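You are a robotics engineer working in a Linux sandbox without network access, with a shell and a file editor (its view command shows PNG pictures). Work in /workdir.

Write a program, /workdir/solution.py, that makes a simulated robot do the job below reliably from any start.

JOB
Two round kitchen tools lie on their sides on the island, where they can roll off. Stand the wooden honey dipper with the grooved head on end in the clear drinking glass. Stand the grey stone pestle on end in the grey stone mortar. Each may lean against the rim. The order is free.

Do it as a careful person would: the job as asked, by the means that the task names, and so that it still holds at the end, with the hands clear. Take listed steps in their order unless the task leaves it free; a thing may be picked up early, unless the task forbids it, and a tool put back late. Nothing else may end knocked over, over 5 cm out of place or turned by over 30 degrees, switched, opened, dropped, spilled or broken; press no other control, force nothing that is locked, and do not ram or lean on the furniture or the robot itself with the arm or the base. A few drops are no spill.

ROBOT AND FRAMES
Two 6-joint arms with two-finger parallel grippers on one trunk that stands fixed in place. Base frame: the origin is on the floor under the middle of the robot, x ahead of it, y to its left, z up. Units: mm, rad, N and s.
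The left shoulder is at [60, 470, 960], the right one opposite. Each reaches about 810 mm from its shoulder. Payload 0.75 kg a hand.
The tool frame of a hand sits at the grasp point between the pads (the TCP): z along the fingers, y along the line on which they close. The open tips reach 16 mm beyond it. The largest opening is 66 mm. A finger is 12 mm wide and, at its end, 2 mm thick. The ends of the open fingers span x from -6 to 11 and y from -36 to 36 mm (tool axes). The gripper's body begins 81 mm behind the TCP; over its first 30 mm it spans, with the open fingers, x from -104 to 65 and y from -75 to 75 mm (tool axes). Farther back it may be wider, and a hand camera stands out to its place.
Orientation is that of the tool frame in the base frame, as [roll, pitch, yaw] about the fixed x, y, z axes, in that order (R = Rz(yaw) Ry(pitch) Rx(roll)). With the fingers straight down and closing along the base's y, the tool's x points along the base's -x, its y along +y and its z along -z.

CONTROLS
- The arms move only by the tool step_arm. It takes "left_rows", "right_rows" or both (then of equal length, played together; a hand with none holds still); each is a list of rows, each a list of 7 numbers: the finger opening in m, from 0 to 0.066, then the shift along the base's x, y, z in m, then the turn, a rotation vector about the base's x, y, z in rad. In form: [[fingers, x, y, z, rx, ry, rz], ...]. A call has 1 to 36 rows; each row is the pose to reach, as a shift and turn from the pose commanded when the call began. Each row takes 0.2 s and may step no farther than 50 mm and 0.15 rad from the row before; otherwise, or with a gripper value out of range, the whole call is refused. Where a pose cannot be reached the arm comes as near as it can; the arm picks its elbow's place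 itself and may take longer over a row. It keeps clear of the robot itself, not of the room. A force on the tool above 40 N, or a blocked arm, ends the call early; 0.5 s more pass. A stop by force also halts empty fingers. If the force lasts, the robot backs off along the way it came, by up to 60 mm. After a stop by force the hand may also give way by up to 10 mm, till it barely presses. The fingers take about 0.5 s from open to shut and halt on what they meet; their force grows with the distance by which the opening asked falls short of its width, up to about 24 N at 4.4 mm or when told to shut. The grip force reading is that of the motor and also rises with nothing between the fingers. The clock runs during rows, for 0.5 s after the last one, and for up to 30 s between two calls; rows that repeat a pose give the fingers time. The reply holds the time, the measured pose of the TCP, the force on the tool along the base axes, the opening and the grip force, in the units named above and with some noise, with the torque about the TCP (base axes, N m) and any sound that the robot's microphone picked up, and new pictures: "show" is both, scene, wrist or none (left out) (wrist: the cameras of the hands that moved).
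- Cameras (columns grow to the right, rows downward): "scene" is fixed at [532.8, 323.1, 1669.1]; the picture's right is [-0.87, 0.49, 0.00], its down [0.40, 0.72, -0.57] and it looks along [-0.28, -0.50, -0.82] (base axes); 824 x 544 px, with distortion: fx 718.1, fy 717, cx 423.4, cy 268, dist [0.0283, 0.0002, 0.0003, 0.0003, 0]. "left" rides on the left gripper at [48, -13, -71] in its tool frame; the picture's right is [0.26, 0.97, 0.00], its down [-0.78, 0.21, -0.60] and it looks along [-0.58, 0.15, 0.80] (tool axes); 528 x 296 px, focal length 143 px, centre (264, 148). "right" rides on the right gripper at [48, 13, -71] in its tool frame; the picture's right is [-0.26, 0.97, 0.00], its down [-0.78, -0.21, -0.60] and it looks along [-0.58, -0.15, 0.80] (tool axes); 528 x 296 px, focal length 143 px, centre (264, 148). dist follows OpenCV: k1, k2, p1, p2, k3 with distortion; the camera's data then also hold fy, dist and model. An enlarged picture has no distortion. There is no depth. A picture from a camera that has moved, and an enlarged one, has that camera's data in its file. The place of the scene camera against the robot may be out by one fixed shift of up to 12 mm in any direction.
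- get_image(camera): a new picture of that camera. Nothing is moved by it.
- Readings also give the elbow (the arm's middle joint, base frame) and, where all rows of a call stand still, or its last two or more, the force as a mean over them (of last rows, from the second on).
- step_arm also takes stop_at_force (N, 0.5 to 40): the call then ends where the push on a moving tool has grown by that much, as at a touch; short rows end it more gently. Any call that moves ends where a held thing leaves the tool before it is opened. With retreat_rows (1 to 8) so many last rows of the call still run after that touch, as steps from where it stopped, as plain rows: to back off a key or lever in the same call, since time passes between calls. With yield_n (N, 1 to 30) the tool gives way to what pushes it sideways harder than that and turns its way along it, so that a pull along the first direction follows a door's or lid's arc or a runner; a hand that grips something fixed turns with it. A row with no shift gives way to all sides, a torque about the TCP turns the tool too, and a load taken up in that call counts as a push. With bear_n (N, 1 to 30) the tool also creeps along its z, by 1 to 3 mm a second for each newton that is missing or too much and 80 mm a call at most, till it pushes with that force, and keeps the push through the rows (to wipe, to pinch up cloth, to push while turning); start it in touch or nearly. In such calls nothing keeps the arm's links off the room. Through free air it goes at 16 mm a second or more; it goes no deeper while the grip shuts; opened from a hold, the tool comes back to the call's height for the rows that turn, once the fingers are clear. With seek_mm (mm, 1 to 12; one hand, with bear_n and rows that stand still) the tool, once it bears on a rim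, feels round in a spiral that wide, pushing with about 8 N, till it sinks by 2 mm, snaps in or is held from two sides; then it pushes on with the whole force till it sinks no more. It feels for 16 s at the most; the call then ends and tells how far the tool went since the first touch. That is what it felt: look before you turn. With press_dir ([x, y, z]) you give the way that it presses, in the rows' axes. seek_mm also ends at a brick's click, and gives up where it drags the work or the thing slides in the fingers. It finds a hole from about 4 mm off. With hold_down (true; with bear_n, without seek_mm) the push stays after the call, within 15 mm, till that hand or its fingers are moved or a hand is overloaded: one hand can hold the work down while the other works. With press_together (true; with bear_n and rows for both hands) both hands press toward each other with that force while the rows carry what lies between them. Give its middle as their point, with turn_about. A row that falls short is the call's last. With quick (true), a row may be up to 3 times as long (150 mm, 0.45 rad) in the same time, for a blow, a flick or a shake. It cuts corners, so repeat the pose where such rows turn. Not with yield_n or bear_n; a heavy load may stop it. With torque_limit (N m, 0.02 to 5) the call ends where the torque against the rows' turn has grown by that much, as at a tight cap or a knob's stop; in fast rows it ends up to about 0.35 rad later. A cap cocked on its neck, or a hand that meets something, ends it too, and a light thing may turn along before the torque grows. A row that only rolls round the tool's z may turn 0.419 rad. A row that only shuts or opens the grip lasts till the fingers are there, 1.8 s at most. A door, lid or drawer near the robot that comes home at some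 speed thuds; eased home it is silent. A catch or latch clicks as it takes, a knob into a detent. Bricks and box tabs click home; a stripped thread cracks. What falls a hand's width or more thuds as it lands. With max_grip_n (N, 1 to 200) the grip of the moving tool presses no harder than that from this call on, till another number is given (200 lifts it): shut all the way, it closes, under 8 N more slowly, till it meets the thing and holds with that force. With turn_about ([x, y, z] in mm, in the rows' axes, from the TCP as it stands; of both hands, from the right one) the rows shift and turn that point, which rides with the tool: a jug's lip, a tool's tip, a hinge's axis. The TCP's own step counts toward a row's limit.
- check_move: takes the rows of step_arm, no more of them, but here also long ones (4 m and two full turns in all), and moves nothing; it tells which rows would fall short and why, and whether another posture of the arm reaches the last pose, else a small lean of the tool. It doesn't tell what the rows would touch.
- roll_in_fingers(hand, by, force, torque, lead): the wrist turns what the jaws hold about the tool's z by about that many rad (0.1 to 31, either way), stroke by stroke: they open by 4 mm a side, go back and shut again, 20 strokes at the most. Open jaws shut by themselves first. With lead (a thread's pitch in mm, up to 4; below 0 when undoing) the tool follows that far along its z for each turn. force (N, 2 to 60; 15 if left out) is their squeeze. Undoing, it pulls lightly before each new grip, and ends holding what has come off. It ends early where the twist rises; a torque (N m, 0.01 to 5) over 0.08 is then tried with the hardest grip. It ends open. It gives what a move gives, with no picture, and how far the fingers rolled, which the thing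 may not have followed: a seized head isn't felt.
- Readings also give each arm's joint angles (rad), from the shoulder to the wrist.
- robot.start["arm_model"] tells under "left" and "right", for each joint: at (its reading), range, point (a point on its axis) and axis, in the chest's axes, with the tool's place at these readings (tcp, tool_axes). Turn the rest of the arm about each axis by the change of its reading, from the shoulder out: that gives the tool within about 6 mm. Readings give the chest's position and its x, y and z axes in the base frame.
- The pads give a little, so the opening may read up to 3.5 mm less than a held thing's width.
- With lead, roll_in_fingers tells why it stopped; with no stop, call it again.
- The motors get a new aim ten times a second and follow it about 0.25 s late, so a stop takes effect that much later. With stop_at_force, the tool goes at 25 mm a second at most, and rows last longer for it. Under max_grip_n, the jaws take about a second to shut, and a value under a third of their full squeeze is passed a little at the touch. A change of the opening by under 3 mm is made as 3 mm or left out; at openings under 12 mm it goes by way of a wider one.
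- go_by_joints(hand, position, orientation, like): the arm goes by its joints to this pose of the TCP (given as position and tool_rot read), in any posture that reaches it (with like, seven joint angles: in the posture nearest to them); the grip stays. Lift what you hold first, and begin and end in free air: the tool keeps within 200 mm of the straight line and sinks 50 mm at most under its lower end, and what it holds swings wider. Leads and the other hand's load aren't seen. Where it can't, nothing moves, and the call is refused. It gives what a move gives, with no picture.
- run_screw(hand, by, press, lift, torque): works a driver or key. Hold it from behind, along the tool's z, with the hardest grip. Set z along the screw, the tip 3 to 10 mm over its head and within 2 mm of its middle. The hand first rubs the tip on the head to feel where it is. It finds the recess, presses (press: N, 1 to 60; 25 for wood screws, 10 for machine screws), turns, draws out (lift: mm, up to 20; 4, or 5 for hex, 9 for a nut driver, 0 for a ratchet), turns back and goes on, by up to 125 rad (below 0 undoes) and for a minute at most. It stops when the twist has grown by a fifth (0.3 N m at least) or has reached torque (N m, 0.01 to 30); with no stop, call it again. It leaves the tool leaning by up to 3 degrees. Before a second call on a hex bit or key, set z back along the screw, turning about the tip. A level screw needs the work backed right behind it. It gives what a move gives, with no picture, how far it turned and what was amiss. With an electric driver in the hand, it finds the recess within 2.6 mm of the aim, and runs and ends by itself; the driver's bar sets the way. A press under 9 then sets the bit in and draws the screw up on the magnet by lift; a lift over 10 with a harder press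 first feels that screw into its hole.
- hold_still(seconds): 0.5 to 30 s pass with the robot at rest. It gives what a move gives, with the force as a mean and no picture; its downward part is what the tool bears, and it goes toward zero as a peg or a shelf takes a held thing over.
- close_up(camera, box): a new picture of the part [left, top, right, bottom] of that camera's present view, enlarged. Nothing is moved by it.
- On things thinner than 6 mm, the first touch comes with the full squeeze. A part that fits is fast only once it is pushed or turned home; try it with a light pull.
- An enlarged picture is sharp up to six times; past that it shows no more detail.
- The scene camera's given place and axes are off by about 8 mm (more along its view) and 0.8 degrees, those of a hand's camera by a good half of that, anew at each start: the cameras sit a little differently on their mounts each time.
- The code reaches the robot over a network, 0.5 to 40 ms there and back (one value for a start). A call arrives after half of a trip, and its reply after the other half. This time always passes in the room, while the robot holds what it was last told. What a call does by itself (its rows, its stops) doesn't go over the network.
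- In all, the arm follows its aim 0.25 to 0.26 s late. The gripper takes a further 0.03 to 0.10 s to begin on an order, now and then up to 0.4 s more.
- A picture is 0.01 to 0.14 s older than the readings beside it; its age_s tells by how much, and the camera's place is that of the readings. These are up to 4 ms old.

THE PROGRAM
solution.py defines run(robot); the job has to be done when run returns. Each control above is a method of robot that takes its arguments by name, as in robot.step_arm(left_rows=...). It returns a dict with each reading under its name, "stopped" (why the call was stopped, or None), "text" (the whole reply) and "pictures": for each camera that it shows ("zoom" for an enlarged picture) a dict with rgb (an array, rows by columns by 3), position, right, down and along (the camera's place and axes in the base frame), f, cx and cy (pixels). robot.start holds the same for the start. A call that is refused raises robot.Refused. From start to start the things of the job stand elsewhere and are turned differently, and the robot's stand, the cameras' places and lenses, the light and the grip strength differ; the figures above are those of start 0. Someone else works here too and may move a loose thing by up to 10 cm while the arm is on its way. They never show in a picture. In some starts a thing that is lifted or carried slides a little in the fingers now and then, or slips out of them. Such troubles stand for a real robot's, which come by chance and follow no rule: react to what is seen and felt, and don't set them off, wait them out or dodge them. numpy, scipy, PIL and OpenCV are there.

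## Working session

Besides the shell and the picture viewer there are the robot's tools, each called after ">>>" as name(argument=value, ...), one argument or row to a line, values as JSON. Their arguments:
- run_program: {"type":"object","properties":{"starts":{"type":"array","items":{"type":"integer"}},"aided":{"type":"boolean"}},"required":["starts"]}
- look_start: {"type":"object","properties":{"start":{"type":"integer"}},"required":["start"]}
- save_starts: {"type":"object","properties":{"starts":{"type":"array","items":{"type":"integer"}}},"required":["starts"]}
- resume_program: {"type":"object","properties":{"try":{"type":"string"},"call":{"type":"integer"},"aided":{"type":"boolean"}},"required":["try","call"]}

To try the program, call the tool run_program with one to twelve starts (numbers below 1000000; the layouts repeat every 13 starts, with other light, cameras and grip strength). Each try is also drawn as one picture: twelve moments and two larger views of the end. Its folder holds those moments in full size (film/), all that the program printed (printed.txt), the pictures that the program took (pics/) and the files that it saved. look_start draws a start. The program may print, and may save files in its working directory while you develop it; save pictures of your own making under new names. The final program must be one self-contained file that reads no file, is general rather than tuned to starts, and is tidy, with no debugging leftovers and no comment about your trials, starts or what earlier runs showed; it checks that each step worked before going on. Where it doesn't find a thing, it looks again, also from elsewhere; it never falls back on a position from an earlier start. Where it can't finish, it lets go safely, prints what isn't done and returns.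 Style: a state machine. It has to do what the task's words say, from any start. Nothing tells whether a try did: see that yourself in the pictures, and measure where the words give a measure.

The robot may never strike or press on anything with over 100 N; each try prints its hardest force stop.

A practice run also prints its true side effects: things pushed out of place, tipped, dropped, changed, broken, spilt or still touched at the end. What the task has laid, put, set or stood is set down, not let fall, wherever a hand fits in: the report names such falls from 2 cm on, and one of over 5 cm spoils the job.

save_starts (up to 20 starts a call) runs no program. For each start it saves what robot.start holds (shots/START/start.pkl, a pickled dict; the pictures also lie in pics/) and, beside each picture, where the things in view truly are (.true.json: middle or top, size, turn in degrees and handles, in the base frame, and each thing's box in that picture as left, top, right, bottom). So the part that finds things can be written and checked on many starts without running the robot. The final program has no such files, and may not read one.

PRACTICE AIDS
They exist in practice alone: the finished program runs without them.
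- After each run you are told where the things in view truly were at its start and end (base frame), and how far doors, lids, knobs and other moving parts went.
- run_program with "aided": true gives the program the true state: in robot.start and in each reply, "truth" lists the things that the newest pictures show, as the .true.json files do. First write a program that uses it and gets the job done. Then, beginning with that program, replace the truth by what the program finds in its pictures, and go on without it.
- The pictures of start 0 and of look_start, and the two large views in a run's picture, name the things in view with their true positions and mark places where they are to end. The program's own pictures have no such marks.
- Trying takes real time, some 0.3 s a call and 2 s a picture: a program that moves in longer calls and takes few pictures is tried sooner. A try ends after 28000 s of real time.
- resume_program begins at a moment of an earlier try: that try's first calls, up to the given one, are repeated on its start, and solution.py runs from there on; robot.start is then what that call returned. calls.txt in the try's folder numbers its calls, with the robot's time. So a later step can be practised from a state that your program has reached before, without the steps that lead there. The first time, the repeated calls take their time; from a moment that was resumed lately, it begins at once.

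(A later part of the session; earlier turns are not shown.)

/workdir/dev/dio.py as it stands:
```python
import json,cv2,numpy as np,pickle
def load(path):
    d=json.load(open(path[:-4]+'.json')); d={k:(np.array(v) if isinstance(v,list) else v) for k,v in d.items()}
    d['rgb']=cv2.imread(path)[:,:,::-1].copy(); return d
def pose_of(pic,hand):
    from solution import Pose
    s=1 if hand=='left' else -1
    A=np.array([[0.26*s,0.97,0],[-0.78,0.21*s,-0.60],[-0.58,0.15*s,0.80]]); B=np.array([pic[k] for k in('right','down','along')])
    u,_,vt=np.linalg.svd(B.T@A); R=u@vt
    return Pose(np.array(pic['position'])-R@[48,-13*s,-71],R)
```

View /workdir/runs/029_start131/film.png

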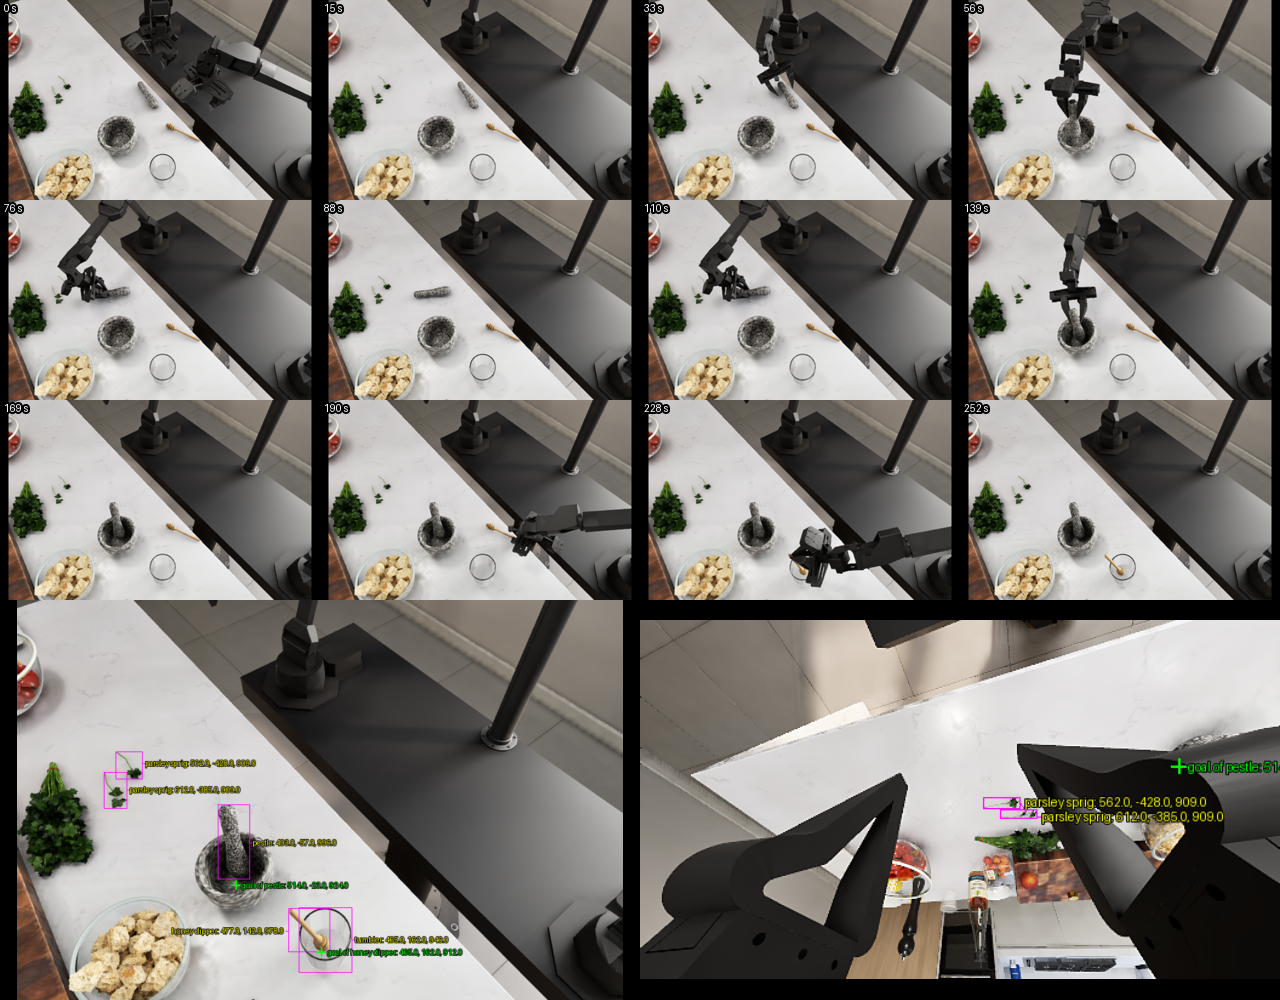

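```bash
cd /workdir && cat /tmp/t38.out; ps aux | grep -c "t38.py"; cat t38.py; wc -l src/*.py
```

```text
242
4
import sys,glob,os,json; sys.path.insert(0,'dev')
from dio import *; from solution import *; import solution as S
from sets import cases
from multiprocessing import Pool
cv2.setNumThreads(1)
def guess2(view, rod, near, far, mode, count=3):
    height = rod.head[1] * 0.8
    stone, marble = stone_map(view, height)
    if rod.wooden: feature=view.from_above(view.wood, height)
    else:
        sp=view.from_above(view.speckle(view.scale(vec(450,0,TABLE))),height)
        feature={'stone':stone,'speck':sp,'both':sp*stone,'mean':(sp+sp*stone)/2}[mode]
    gx, gy = template_grid()
    yaws = np.linspace(-np.pi, np.pi, 48, endpoint=False)
    scores = []
    for yaw in yaws:
        s = rod.length / 2 - gx * np.cos(yaw) - gy * np.sin(yaw)
        core = np.clip(s, rod.profile[0][0], rod.profile[-1][0])
        side = gy * np.cos(yaw) - gx * np.sin(yaw)
        gap = np.hypot(s - core, side) - rod.radius(core)
        border = (gap > near) & (gap < far)
        halves = np.minimum(match(feature, (gap < 0) & (s < 50)), match(feature, (gap < 0) & (s > 50)))
        flanks = np.maximum(match(feature, border & (side > 0)), match(feature, border & (side < 0)))
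        scores.append(halves - 0.35 * flanks - 0.5 * match(feature, border) + 0.3 * match(marble, border))
    best = np.argmax(scores, axis=0); M=np.max(scores, axis=0); M[MAP_X>690]=-1
    return [(lying(rod, x, y, yaws[best[cell]]),M[cell]) for x, y, cell in peaks(M, count)]
V=[(4,16,'stone'),(12,24,'stone'),(10,22,'speck'),(10,22,'both'),(10,22,'mean')]
def job(c):
    v=View(load(c[0])); t=c[2]['pestle']; out=[]
    for a in V:
        G=guess2(v,PESTLE,*a,count=4); ok=[size(flat(PESTLE.middle(g)-t[0]))<50 and abs(np.sin(bearing(g.axis)-np.radians(t[1])))<0.35 for g,_ in G]
        r=ok.index(True) if any(ok) else 9
        out.append((r,G[r][1]-max(s for k,(_,s) in enumerate(G) if k!=r) if r<9 else -1))
    return out
if __name__=='__main__':
    C=[c for c in cases() if c[1] in('start','scene') and 'pestle' in c[2] and c[2]['pestle'][0][2]<930]
    seen=set(); C2=[]
    for c in C:
        key=(os.path.dirname(c[0]),tuple((c[2]['pestle'][0]//8).tolist()))
        if key not in seen: seen.add(key); C2.append(c)
    C=C2; print(len(C)); R=np.array(Pool(2).map(job,C))
    for k,a in enumerate(V): print(a,np.bincount(R[:,k,0].astype(int)),np.percentile(R[:,k,1],[5,10,25,50]).round(2),[C[i][0][9:].replace('/pics','').replace('_scene.png','') for i in np.flatnonzero(R[:,k,0]>2)][:12])
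  202 src/p0_head.py
  418 src/p1_vision.py
  308 src/p2_plan.py
  159 src/p3_robot.py
  426 src/p4_job.py
 1513 total
```

```bash
cd /workdir && cat src/p0_head.py src/p1_vision.py
```

```text
"""Stand the honey dipper in the glass and the pestle in the mortar, each head down.

A state machine (Job) takes one tool at a time:
survey -> choose -> approach -> aim -> straddle -> grasp -> draw_out -> lift -> carry -> line_up
-> lower -> sound -> set_down -> release -> survey.
What the survey misses is looked for in search. A step that fails its check leads to recover, and with
a tool in the hand on to back_off. A tool that can't be stood from its grip is put back in lay_down.

Lengths are in mm and angles in rad; places are in the base frame unless said otherwise.
"""
from collections import Counter
from dataclasses import dataclass, replace
from functools import cached_property
from itertools import product

import cv2
import numpy as np
from scipy.spatial.transform import Rotation

TABLE = 900.0
UP = np.array([0.0, 0.0, 1.0])
PAD = np.array([3.0, 0.0, 0.0])
WIDEST = 66.0


@dataclass(frozen=True)
class Pot:
    """A round vessel; heights are over the island's top."""
    name: str
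    radius: float
    bore: float
    height: float
    floor: float
    clear: bool


@dataclass(frozen=True)
class Rod:
    """A round tool; its profile lists (distance from the head's tip, radius).

    grips: where to take it; gaps: how wide to open for its handle; each the easiest first.
    leans: how far from upright it may be brought into its pot, the best first; it rests at the last."""
    name: str
    pot: Pot
    length: float
    profile: tuple
    wooden: bool
    grips: tuple
    gaps: tuple
    leans: tuple

    def radius(self, s):
        return np.interp(s, *zip(*self.profile))

    @property
    def head(self):
        return max(self.profile, key=lambda ball: ball[1])

    def middle(self, line):
        return line.at(self.length / 2)

    def resting_depth(self, upright):
        """How far under the rim the head's middle is when the rod stands; upright is its axis' z."""
        s, radius = self.profile[0]
        return self.pot.height - self.pot.floor - radius - (self.head[0] - s) * upright

    def balls(self, line, count=7):
        """Rows of x, y, z, radius that fill the rod."""
        s = np.linspace(self.head[0] - 6, self.profile[-1][0], count)
        return np.column_stack([line.at(s), self.radius(s) + 2])


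GLASS = Pot("glass", radius=39.5, bore=36.0, height=92.0, floor=11.0, clear=True)
MORTAR = Pot("mortar", radius=64.5, bore=51.0, height=90.0, floor=24.0, clear=False)
DIPPER = Rod("honey dipper", GLASS, 140.0, wooden=True, leans=(0.31,),
             grips=(112.0, 118.0, 102.0), gaps=(32.0, 23.0, 18.0),
             profile=((6.5, 6.5), (13.4, 10.3), (20.5, 11.7), (28.2, 10.2), (37.0, 6.5),
                      (44.5, 3.3), (136.0, 4.2)))
PESTLE = Rod("pestle", MORTAR, 151.0, wooden=False, leans=(0.2, 0.32),
             grips=(100.0, 112.0, 86.0, 124.0), gaps=(66.0, 46.0, 39.0),
             profile=((17.5, 18.3), (24.0, 19.2), (78.0, 12.6), (139.0, 13.2)))
RODS = (PESTLE, DIPPER)


# ---------------------------------------------------------------- geometry

def unit(v):
    return v / np.linalg.norm(v, axis=-1, keepdims=True)


def dot(a, b):
    return np.sum(a * b, axis=-1, keepdims=True)


def vec(*parts):
    return np.stack(np.broadcast_arrays(*parts), axis=-1).astype(float)


def level(yaw):
    return vec(np.cos(yaw), np.sin(yaw), 0.0)


def flat(v):
    return v * [1.0, 1.0, 0.0]


def size(v):
    return np.linalg.norm(v, axis=-1)


def bearing(v):
    return np.arctan2(v[..., 1], v[..., 0])


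def wrap(angle):
    return (angle + np.pi) % (2 * np.pi) - np.pi


def about(axis, angle):
    """Rotation matrices about the x (0), y (1) or z (2) axis."""
    i, j = (axis + 1) % 3, (axis + 2) % 3
    m = np.zeros(np.shape(angle) + (3, 3))
    m[..., axis, axis] = 1.0
    m[..., i, i] = m[..., j, j] = np.cos(angle)
    m[..., j, i] = np.sin(angle)
    m[..., i, j] = -np.sin(angle)
    return m


def frame(first, second):
    """Axes as columns: along first, toward second, and across both."""
    second = unit(second - dot(second, first) * first)
    first = np.broadcast_to(first, second.shape)
    return np.stack([first, second, np.cross(first, second)], axis=-1)


def turned(rotvec):
    return Rotation.from_rotvec(rotvec).as_matrix()


def turn_between(start, end):
    return Rotation.from_matrix(end @ np.swapaxes(start, -1, -2)).as_rotvec()


def apply(rot, v):
    return np.einsum("...ij,...j->...i", rot, v)


@dataclass
class Line:
    """Where a rod is: the tip of its head, and the direction from there to the handle's end."""
    tip: np.ndarray
    axis: np.ndarray

    def at(self, s):
        return self.tip + np.asarray(s)[..., None] * self.axis

    def shifted(self, by):
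        return Line(self.tip + by, self.axis)

    @property
    def lean(self):
        return np.arccos(self.axis[..., 2])

    @property
    def gripped_at(self):
        """For a line in tool axes: the distance from the head's tip to the pads."""
        return (PAD - self.tip) @ self.axis


@dataclass
class Pose:
    """A tool frame, or an array of them: the origin (the TCP) and the axes as columns."""
    at: np.ndarray
    rot: np.ndarray

    def __getitem__(self, index):
        return Pose(self.at[index], self.rot[index])

    def to_base(self, points):
        origin = self.at if self.at.ndim == 1 else self.at[..., None, :]
        return points @ np.swapaxes(self.rot, -1, -2) + origin

    def carrying(self, line):
        return Line(self.at + apply(self.rot, line.tip), apply(self.rot, line.axis))

    def own(self, line):
        return Line((line.tip - self.at) @ self.rot, line.axis @ self.rot)

    def shifted(self, by):
        return Pose(self.at + by, self.rot)


def lying(rod, x, y, yaw, rise=0.0, pitch=0.0):
    """A rod resting on its head and its handle's end, middle at x, y, head toward yaw."""
    (s0, r0), (s1, r1) = rod.head, rod.profile[-1]
    slope = (r1 - r0) / (s1 - s0)
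    axis = unit(vec(-np.cos(yaw), -np.sin(yaw), slope + pitch))
    middle = vec(x, y, TABLE + r0 + slope * (rod.length / 2 - s0) + rise)
    return Line(middle - axis * rod.length / 2, axis)


# ---------------------------------------------------------------- vision

MAP_STEP = 2.0
MAP_X = np.arange(170.0, 800.0, MAP_STEP)
MAP_Y = np.arange(-640.0, 600.0, MAP_STEP)
ISLAND_FROM = 240.0
# Shares of an outline that a picture has to bear out.
SEEN, PARTLY_SEEN, LIKELY, SURE, WHOLE = 0.55, 0.62, 0.7, 0.8, 0.86


def blur(image, sigma):
    return cv2.GaussianBlur(image, (0, 0), max(sigma, 0.3))


def ramp(value, low, high):
    return np.clip((value - low) / (high - low), 0.0, 1.0)


def disc(diameter):
    return cv2.getStructuringElement(cv2.MORPH_ELLIPSE, (int(diameter) | 1,) * 2)


def lookup(image, pixels, outside=np.nan):
    pixels = np.clip(pixels, -9, 9999).astype(np.float32)
    return cv2.remap(image, pixels, None, cv2.INTER_LINEAR, borderValue=(outside,) * 4)


class View:
    """One picture with its camera, which truly sits `shift` away from its given place."""

    def __init__(self, picture, shift=0.0):
        self.rgb = np.asarray(picture["rgb"], np.float32)
        self.eye = np.asarray(picture["position"], float) + shift
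        self.axes = np.array([picture[k] for k in ("right", "down", "along")], float)
        self.focal = np.array([picture["f"], picture.get("fy", picture["f"])], float)
        self.centre = np.array([picture["cx"], picture["cy"]], float) - 0.5
        self.bulge = picture.get("dist", [0.0])[0]
        self.extent = np.array(self.rgb.shape[1::-1])

    def project(self, points):
        local = (points - self.eye) @ self.axes.T
        slopes = local[..., :2] / np.maximum(local[..., 2:], 1.0)
        if self.bulge:
            slopes = slopes * (1 + self.bulge * dot(slopes, slopes))
        return slopes * self.focal + self.centre

    def shows(self, points):
        pixels = self.project(points)
        return ((pixels > 1) & (pixels < self.extent - 2)).all(axis=-1)

    def scale(self, point):
        """Pixels per mm at a point."""
        return self.focal[0] / max((point - self.eye) @ self.axes[2], 40.0)

    def sample(self, image, points, outside=np.nan):
        return lookup(image, self.project(points), outside)

    def from_above(self, image, height):
        """The image laid on the map grid, at a height over the island."""
        return self.sample(image, vec(MAP_X[:, None], MAP_Y, TABLE + height), outside=0.0)

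    @cached_property
    def balanced(self):
        """Colours relative to the white of the island's top."""
        pixels = self.rgb[::3, ::3].reshape(-1, 3)
        pale = pixels.min(axis=1)
        return self.rgb / np.maximum(np.median(pixels[pale >= np.percentile(pale, 82)], axis=0), 1)

    @cached_property
    def light(self):
        return self.balanced.mean(axis=2)

    @cached_property
    def colourful(self):
        smooth = blur(self.balanced, 0.8)
        return np.ptp(smooth, axis=2) / (smooth.max(axis=2) + smooth.min(axis=2) + 0.25)

    @cached_property
    def wood(self):
        r, g, b = cv2.split(blur(self.balanced, 0.5))
        hue = (g - b) / np.maximum(r - b, 0.01)
        return (np.sqrt(ramp((r - b) / (r + b + 0.25), 0.02, 0.36))
                * ramp(hue, 0.15, 0.35) * ramp(hue, 1.3, 1.0))

    def speckle(self, scale):
        """Grey texture as fine as the pestle's, running in all directions."""
        fine = max(0.55, 0.25 * scale)
        image = blur(np.log(self.light + 0.12), fine)
        image = image - blur(image, 3 * fine)
        gx, gy = np.gradient(image)
        xx, xy, yy = (blur(m, max(1.2, 0.7 * scale)) for m in (gx * gx, gx * gy, gy * gy))
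        least = (xx + yy) / 2 - np.sqrt(((xx - yy) / 2) ** 2 + xy ** 2)
        energy = np.sqrt(np.maximum(least, 0)) * fine
        grain = np.percentile(energy[self.light > 0.6], 25)
        full = max(np.percentile(energy, 97), 6 * grain, 0.006)
        rough = cv2.erode(blur(ramp(energy, 1.5 * grain, 0.7 * full), fine), disc(max(3, 2.2 * scale)))
        return rough * ramp(self.colourful, 0.22, 0.12)

    def dark_lines(self, scale):
        """Lines as thin as the glass's rim, darker than both their sides."""
        around = cv2.morphologyEx(blur(self.light, 0.5), cv2.MORPH_CLOSE, disc(max(5, 6 * scale)))
        return np.sqrt(ramp((around - blur(self.light, 0.5)) / (around + 0.1), 0.03, 0.5))


def optimise(quality, spread, bands, pull=0.004, crowd=160, rounds=22):
    """Differential evolution around zero, from wide to narrow bands.

    quality(offsets, band) gives rows of outline contrasts (NaN where unseen). Returns the best
    offsets and the share of their outline that the picture bears out."""
    rng = np.random.default_rng(0)
    spread = np.asarray(spread, float)

    def merit(z, band):
        contrast = quality(z * spread, band)
        seen = np.isfinite(contrast).sum(axis=1) + 0.15 * contrast.shape[1]
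        return np.nansum(np.tanh(2 * contrast), axis=1) / seen - pull * (z * z).sum(axis=1)

    z = rng.normal(size=(12 * crowd, len(spread)))
    z[0] = 0.0
    z = z[np.argsort(-merit(z, bands[0]))[:crowd]]
    for band in bands:
        z[crowd // 2:] += rng.normal(size=z[crowd // 2:].shape) * 0.08
        merits = merit(z, band)
        for _ in range(rounds):
            leaders = z[np.argsort(-merits)[rng.integers(crowd // 6, size=crowd)]]
            trial = z + 0.5 * (leaders - z) + 0.7 * (rng.permutation(z) - rng.permutation(z))
            gained = merit(trial, band)
            better = gained > merits
            z[better], merits[better] = trial[better], gained[better]
        order = np.argsort(-merits)
        z = z[order]
    best = z[:1] * spread
    contrast = quality(best, bands[-2])[0]
    return best[0], np.mean(contrast > 0.15) / (max(np.isfinite(contrast).mean(), 0.3) + 0.05)


class Contrast:
    """Reads how much more of a feature lies just inside an outline than just outside."""

    def __init__(self, view, feature, near):
        self.view, self.feature, self.scale, self.blurred = view, feature, view.scale(near), {}

    def read(self, points, band):
        if band not in self.blurred:
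            self.blurred[band] = blur(self.feature, 0.5 * band * self.scale)
        return self.view.sample(self.blurred[band], points)

    def across(self, points, normals, band, room=np.inf):
        step = max(band, 0.8 / self.scale)
        return (self.read(points - normals * np.minimum(step, room), band)
                - self.read(points + normals * step, band))

    def against_ground(self, points, normals, band):
        """The same, but unseen where something alike lies behind the outline."""
        return np.where(self.read(points + normals * 7, 2.0) > 0.7, np.nan, self.across(points, normals, band))

    def ridge(self, points, normals, band):
        """The same for a thin line against both its sides."""
        sides = (self.read(points + normals * side * (2 * band + 3), band) for side in (-1, 1))
        return (self.read(points, band) - sum(sides) / 2) * max(1.0, band / 1.5)


def rod_outline(rod, line, eye):
    """Points of the rods' silhouettes, their outward normals, the radius at each, and which of
    them lie in line with the head."""
    (first, _), (widest, radius), (last, _) = rod.profile[0], rod.head, rod.profile[-1]
    knots, shaft = np.linspace(first, widest + 10, 12), np.linspace(widest + 10, last, 21)
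    round_head = np.pi + np.linspace(-1, 1, 22) * (1.9 if rod.wooden else 1.6)
    angle = np.concatenate([round_head, np.repeat([np.pi / 2, -np.pi / 2], 21), np.linspace(-1.25, 1.25, 10)])
    slant = size(np.cross(line.axis, unit(line.at(widest) - eye)))[:, None]
    outermost = np.argmax((slant * np.cos(round_head))[..., None] * knots + rod.radius(knots), axis=-1)
    s = np.hstack([knots[outermost], np.tile([*shaft, *shaft, *[last] * 10], (len(slant), 1))])
    centres = line.tip[:, None] + s[..., None] * line.axis[:, None]
    sight = unit(centres - eye)
    side = unit(np.cross(line.axis[:, None], sight))
    normals = np.cos(angle)[:, None] * np.cross(sight, side) + np.sin(angle)[:, None] * side
    radii = rod.radius(s)
    merged = (np.arange(len(angle)) >= 22) & (np.hypot((s - widest) * slant, radii) < radius)
    return centres + radii[..., None] * normals, normals, radii[..., None], merged


def fit_rod(view, rod, place, spread, hidden=None, widest=6.0):
    """Fits place(*offsets), a Line, to the rod's outline; hidden(points) masks what is covered."""
    near = place(*np.zeros(len(spread))).at(rod.length * 0.6)
    feature = view.wood if rod.wooden else view.speckle(view.scale(near))
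    contrast = Contrast(view, feature, near)

    def quality(offsets, band):
        points, normals, radii, merged = rod_outline(rod, place(*offsets.T), view.eye)
        return np.where(merged if hidden is None else merged | hidden(points), np.nan,
                        contrast.across(points, normals, band, radii))

    bands = (widest, 2.0, 0.8) if rod.wooden else (widest, 3.0, 1.5)
    offsets, support = optimise(quality, spread, bands)
    return place(*offsets), support


def fit_lying(view, rod, line, spread, hidden=None):
    """Refines a lying rod; spread is for its place, yaw, height and pitch."""
    (x, y, _), yaw = rod.middle(line), bearing(-line.axis)
    fitted, support = fit_rod(view, rod, lambda dx, dy, dyaw, rise, pitch:
                              lying(rod, x + dx, y + dy, yaw + dyaw, rise, pitch),
                              (spread[0], *spread), hidden)
    return lying(rod, *rod.middle(fitted)[:2], bearing(-fitted.axis)), support


def fit_pot(view, pot, place, spread, hidden=None):
    """Refines the middle of a pot's rim.

    The glass's rim is a dark line; the mortar's shows against the island on its far side and
    against its own dark bowl all round."""
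    middle = vec(place[0], place[1], TABLE + pot.height)
    scale, around = view.scale(middle), level(np.linspace(-np.pi, np.pi, 72, endpoint=False))
    if pot.clear:
        edges = [(Contrast(view, view.dark_lines(scale), middle).ridge, pot.radius - 1.2, around)]
    else:
        unmottled = cv2.morphologyEx(blur(view.light, 0.5 * scale), cv2.MORPH_OPEN, disc(9 * scale))
        far = level(bearing(middle - view.eye) + np.linspace(-1.85, 1.85, 72))
        edges = [(Contrast(view, ramp(unmottled, 0.9, 0.3), middle).against_ground, pot.radius, far),
                 (Contrast(view, ramp(view.light, 0.9, 0.1), middle).across, pot.bore, around[::2])]

    def quality(offsets, band):
        parts = []
        for measure, radius, normals in edges:
            points = (middle + flat(offsets))[:, None] + (radius + offsets[:, 2, None, None]) * normals
            values = measure(points, normals, band)
            parts.append(values if hidden is None else np.where(hidden(points), np.nan, values))
        return np.hstack(parts)

    offsets, support = optimise(quality, (spread, spread, 1.0), (5.0, 2.0, 1.0), crowd=90)
    return middle + flat(offsets), support


def finger_outline(gap):
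    """The corners of the finger on the tool's +y side, as a hand camera sees them."""
    return np.array([(27.4, 42.7, -78.3), (8.0, 3.2, 15.0), (8.0, 0.0, 15.0), (-0.9, 0.0, 15.0),
                     (-24.6, 6.3, -51.0)]) + [0, gap / 2, 0]


def fit_mount(view, pose, gap):
    """How far a hand camera sits off its given place (tool axes), by its fingers' edges."""
    points, normals = [], []
    for side in (-1, 1):
        corners = finger_outline(gap) * [1, side, 1]
        for i, steps in ((0, np.linspace(0.45, 0.98, 12)), (2, np.linspace(0.1, 0.9, 4)),
                         (3, np.linspace(0.02, 0.8, 14))):
            edge = corners[i] + steps[:, None] * (corners[i + 1] - corners[i])
            du, dv = unit(np.diff(view.project(pose.to_base(edge[[0, -1]])), axis=0)[0])
            points += list(edge)
            normals += [(-side * dv, side * du)] * len(steps)
    points, normals, images = np.array(points), np.array(normals), {}

    def quality(offsets, band):
        if band not in images:
            images[band] = blur(np.log(view.light + 0.1), 0.5 + 0.4 * band)
        pixels = view.project(pose.to_base(points - offsets[:, None]))
        outer, inner = (lookup(images[band], pixels + normals * band * way) for way in (1, -1))
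        return 0.7 * np.maximum(outer - inner, 0.3 * (inner - outer))

    shift, support = optimise(quality, (4.0, 4.0, 4.0), (5.0, 2.5, 1.2), crowd=60, rounds=14)
    return shift if support > SEEN else np.zeros(3)


def behind_fingers(view, pose, gap, sides=(-1, 1)):
    """A test for the points that these fingers cover in their own camera's picture."""
    mask = np.zeros(view.rgb.shape[:2], np.float32)
    for side in sides:
        rest = [(-50, gap / 2 + 10, -100), (-50, 200, -100), (15, 200, -60), (27, gap / 2 + 25, -38)]
        corners = np.vstack([finger_outline(gap)[1:], rest]) * [1, side, 1]
        cv2.fillPoly(mask, [view.project(pose.to_base(corners)).round().astype(np.int32)], 1.0)
    return lambda points: view.sample(blur(mask, 1.0), points) > 0.2


def behind_wall(eye, rim, pot):
    """A test for the points that a stone pot's wall covers."""
    def hidden(points):
        share = (rim[2] - points[..., 2:]) / (eye[2] - points[..., 2:])
        radii = [size(flat(points + (eye - points) * share * k - rim)) for k in (0.0, 0.5, 1.0)]
        return (share[..., 0] > 0) & (np.min(radii, 0) < pot.radius + 3) & (np.max(radii, 0) > pot.bore)
    return hidden


def fit_held(view, rod, pose, gap, held):
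    """Refines a gripped rod, in tool axes, from the hand's own picture.

    That it has slid along itself is believed only where its whole outline shows."""
    s, up = held.gripped_at, UP @ pose.rot
    droop = 0.0 if rod.wooden else wrap(np.arctan2(up[0], up[2]) - np.arctan2(held.axis[0], held.axis[2]))

    def place(slide, sink, pivot, aside, twist):
        axis = apply(about(2, twist) @ about(1, pivot + droop / 2), held.axis)
        gripped = np.minimum(s + slide, rod.length - 6)[..., None]
        return Line(held.at(s) + vec(0, aside, sink) - axis * gripped, axis)

    def hidden(points):
        return covered(points) & ((points - pose.at) @ pose.rot[:, 0] < 12)

    covered = behind_fingers(view, pose, gap, [np.sign((view.eye - pose.at) @ pose.rot[:, 1])])
    sink, pivot = (2.0, 0.02) if rod.wooden else (4.0, 0.15 + abs(droop) / 3)
    for slide in (16.0, 1.0):
        line, support = fit_rod(view, rod, lambda *offsets: pose.carrying(place(*offsets)),
                                (slide, sink, pivot, 1.0, 0.02), hidden, 3.0)
        if support > WHOLE:
            break
    return pose.own(line), support


def fit_hanging(view, rod, pose, held, hidden):
    """Refines a gripped rod, in tool axes, from afar; it may have swung between the pads."""
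    s = held.gripped_at

    def place(dx, dy, pivot, sway):
        axis = apply(pose.rot, unit(apply(about(1, pivot), held.axis) + vec(0, sway, 0)))
        return Line(pose.to_base(held.at(s)) + vec(dx, dy, 0) - axis * s, axis)

    line, support = fit_rod(view, rod, place, (8.0, 8.0, 0.12 if rod.wooden else 0.5, 0.04), hidden)
    return pose.own(line), support


def fit_standing(view, rod, rim):
    """Fits a rod that stands head down in its pot."""
    pot, (s, radius) = rod.pot, rod.head
    head = rim + UP * (pot.floor - pot.height + s)

    def place(dx, dy, dz, lean_x, lean_y):
        offset = vec(dx, dy, 0)
        offset = offset * np.minimum(1, (pot.bore - radius) / (size(offset)[..., None] + 0.1))
        axis = unit(vec(np.clip(lean_x, -1.3, 1.3), np.clip(lean_y, -1.3, 1.3), 1))
        return Line(head + offset + vec(0, 0, dz) - axis * s, axis)

    return fit_rod(view, rod, place, (12.0, 12.0, 1.5, 0.4, 0.4),
                   None if pot.clear else behind_wall(view.eye, rim, pot))


def island_edge(view):
    """The x at which the island's top begins: there the brightness steps all along its length."""
    light = view.sample(blur(view.light, 0.7), vec(MAP_X[:120, None], MAP_Y, TABLE))
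    steps = np.ma.masked_invalid(np.minimum(abs(light[4:] - light[:-4]), 0.15)).mean(axis=1)
    return MAP_X[steps.argmax() + 2]


def clutter_gaps(view, known):
    """A map of distances to tall things, apart from the known ones (rows of x, y, top, radius)."""
    odd = np.maximum(ramp(view.colourful, 0.07, 0.12), ramp(view.light, 0.3, 0.2))
    odd = cv2.morphologyEx(odd, cv2.MORPH_CLOSE, disc(17))
    tall = np.min([view.sample(odd, vec(MAP_X[:, None], MAP_Y, TABLE + height), outside=2.0)
                   for height in (25.0, 50.0, 75.0)], axis=0)
    tall = (tall > 0.5) & (MAP_X[:, None] > np.where(tall > 1.5, 660, 480))
    for x, y, _, radius in known:
        tall &= np.hypot(MAP_X[:, None] - x, MAP_Y - y) > radius + 35
    tall = cv2.morphologyEx(tall.astype(np.uint8), cv2.MORPH_OPEN, disc(7))
    return cv2.distanceTransform(1 - tall, cv2.DIST_L2, 5).clip(0, 500) * MAP_STEP - 28


def peaks(score, count):
    """The map places of the highest separate peaks, with their cells."""
    score = np.where(MAP_X[:, None] > ISLAND_FROM, score, -1.0).astype(np.float32)
    found = []
    for _ in range(count):
        i, j = np.unravel_index(score.argmax(), score.shape)
        found.append((MAP_X[i], MAP_Y[j], (i, j)))
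        cv2.circle(score, (int(j), int(i)), int(60 / MAP_STEP), -1.0, -1)
    return found


def match(image, mask):
    return cv2.filter2D(image, -1, (mask / mask.sum()).astype(np.float32))


def template_grid():
    steps = np.arange(-100, 101, MAP_STEP)
    return np.meshgrid(steps, steps, indexing="ij")


def stone_map(view, height):
    light = view.from_above(view.light, height)
    white = blur(cv2.dilate(blur(light, 2.0), np.ones((61, 61))), 15.0)
    shade = light / (white + 0.05)
    return (ramp(shade, 0.9, 0.55) * ramp(view.from_above(view.colourful, height), 0.2, 0.1),
            ramp(shade, 0.55, 0.8) * ramp(light, 0.4, 0.6))


def guess_rods(view, rod, count=3):
    """Likely places of a lying rod anywhere in the picture, best first."""
    height = rod.head[1] * 0.8
    stone, marble = stone_map(view, height)
    feature = view.from_above(view.wood, height) if rod.wooden else stone
    gx, gy = template_grid()
    yaws = np.linspace(-np.pi, np.pi, 48, endpoint=False)
    scores = []
    for yaw in yaws:
        s = rod.length / 2 - gx * np.cos(yaw) - gy * np.sin(yaw)
        core = np.clip(s, rod.profile[0][0], rod.profile[-1][0])
        side = gy * np.cos(yaw) - gx * np.sin(yaw)
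        gap = np.hypot(s - core, side) - rod.radius(core)
        border = (gap > 4) & (gap < 16)
        halves = np.minimum(match(feature, (gap < 0) & (s < 50)), match(feature, (gap < 0) & (s > 50)))
        flanks = np.maximum(match(feature, border & (side > 0)), match(feature, border & (side < 0)))
        scores.append(halves - 0.35 * flanks - 0.5 * match(feature, border) + 0.3 * match(marble, border))
    best = np.argmax(scores, axis=0)
    return [lying(rod, x, y, yaws[best[cell]]) for x, y, cell in peaks(np.max(scores, axis=0), count)]


def guess_pots(view, pot, count=3):
    """Likely places of a pot anywhere in the picture, best first."""
    stone, marble = stone_map(view, pot.height)
    gap = np.hypot(*template_grid()) - pot.radius
    if pot.clear:
        lines = view.from_above(view.dark_lines(view.scale(vec(450, 0, TABLE))), pot.height)
        score = (match(lines, abs(gap + 1) < 1.6) - 0.7 * match(lines, abs(abs(gap) - 9) < 4)
                 + 0.3 * match(marble, gap < -5))
    else:
        light = view.from_above(view.light, pot.height)
        rough = ramp(blur(abs(light - blur(light, 2.0)), 2.0) / (blur(light, 2.0) + 0.1), 0.01, 0.06)
        score = match(stone * rough, gap < 0) - 0.6 * match(stone * rough, abs(gap - 12) < 8)
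    return [vec(x, y, TABLE + pot.height) for x, y, _ in peaks(score, count)]
```

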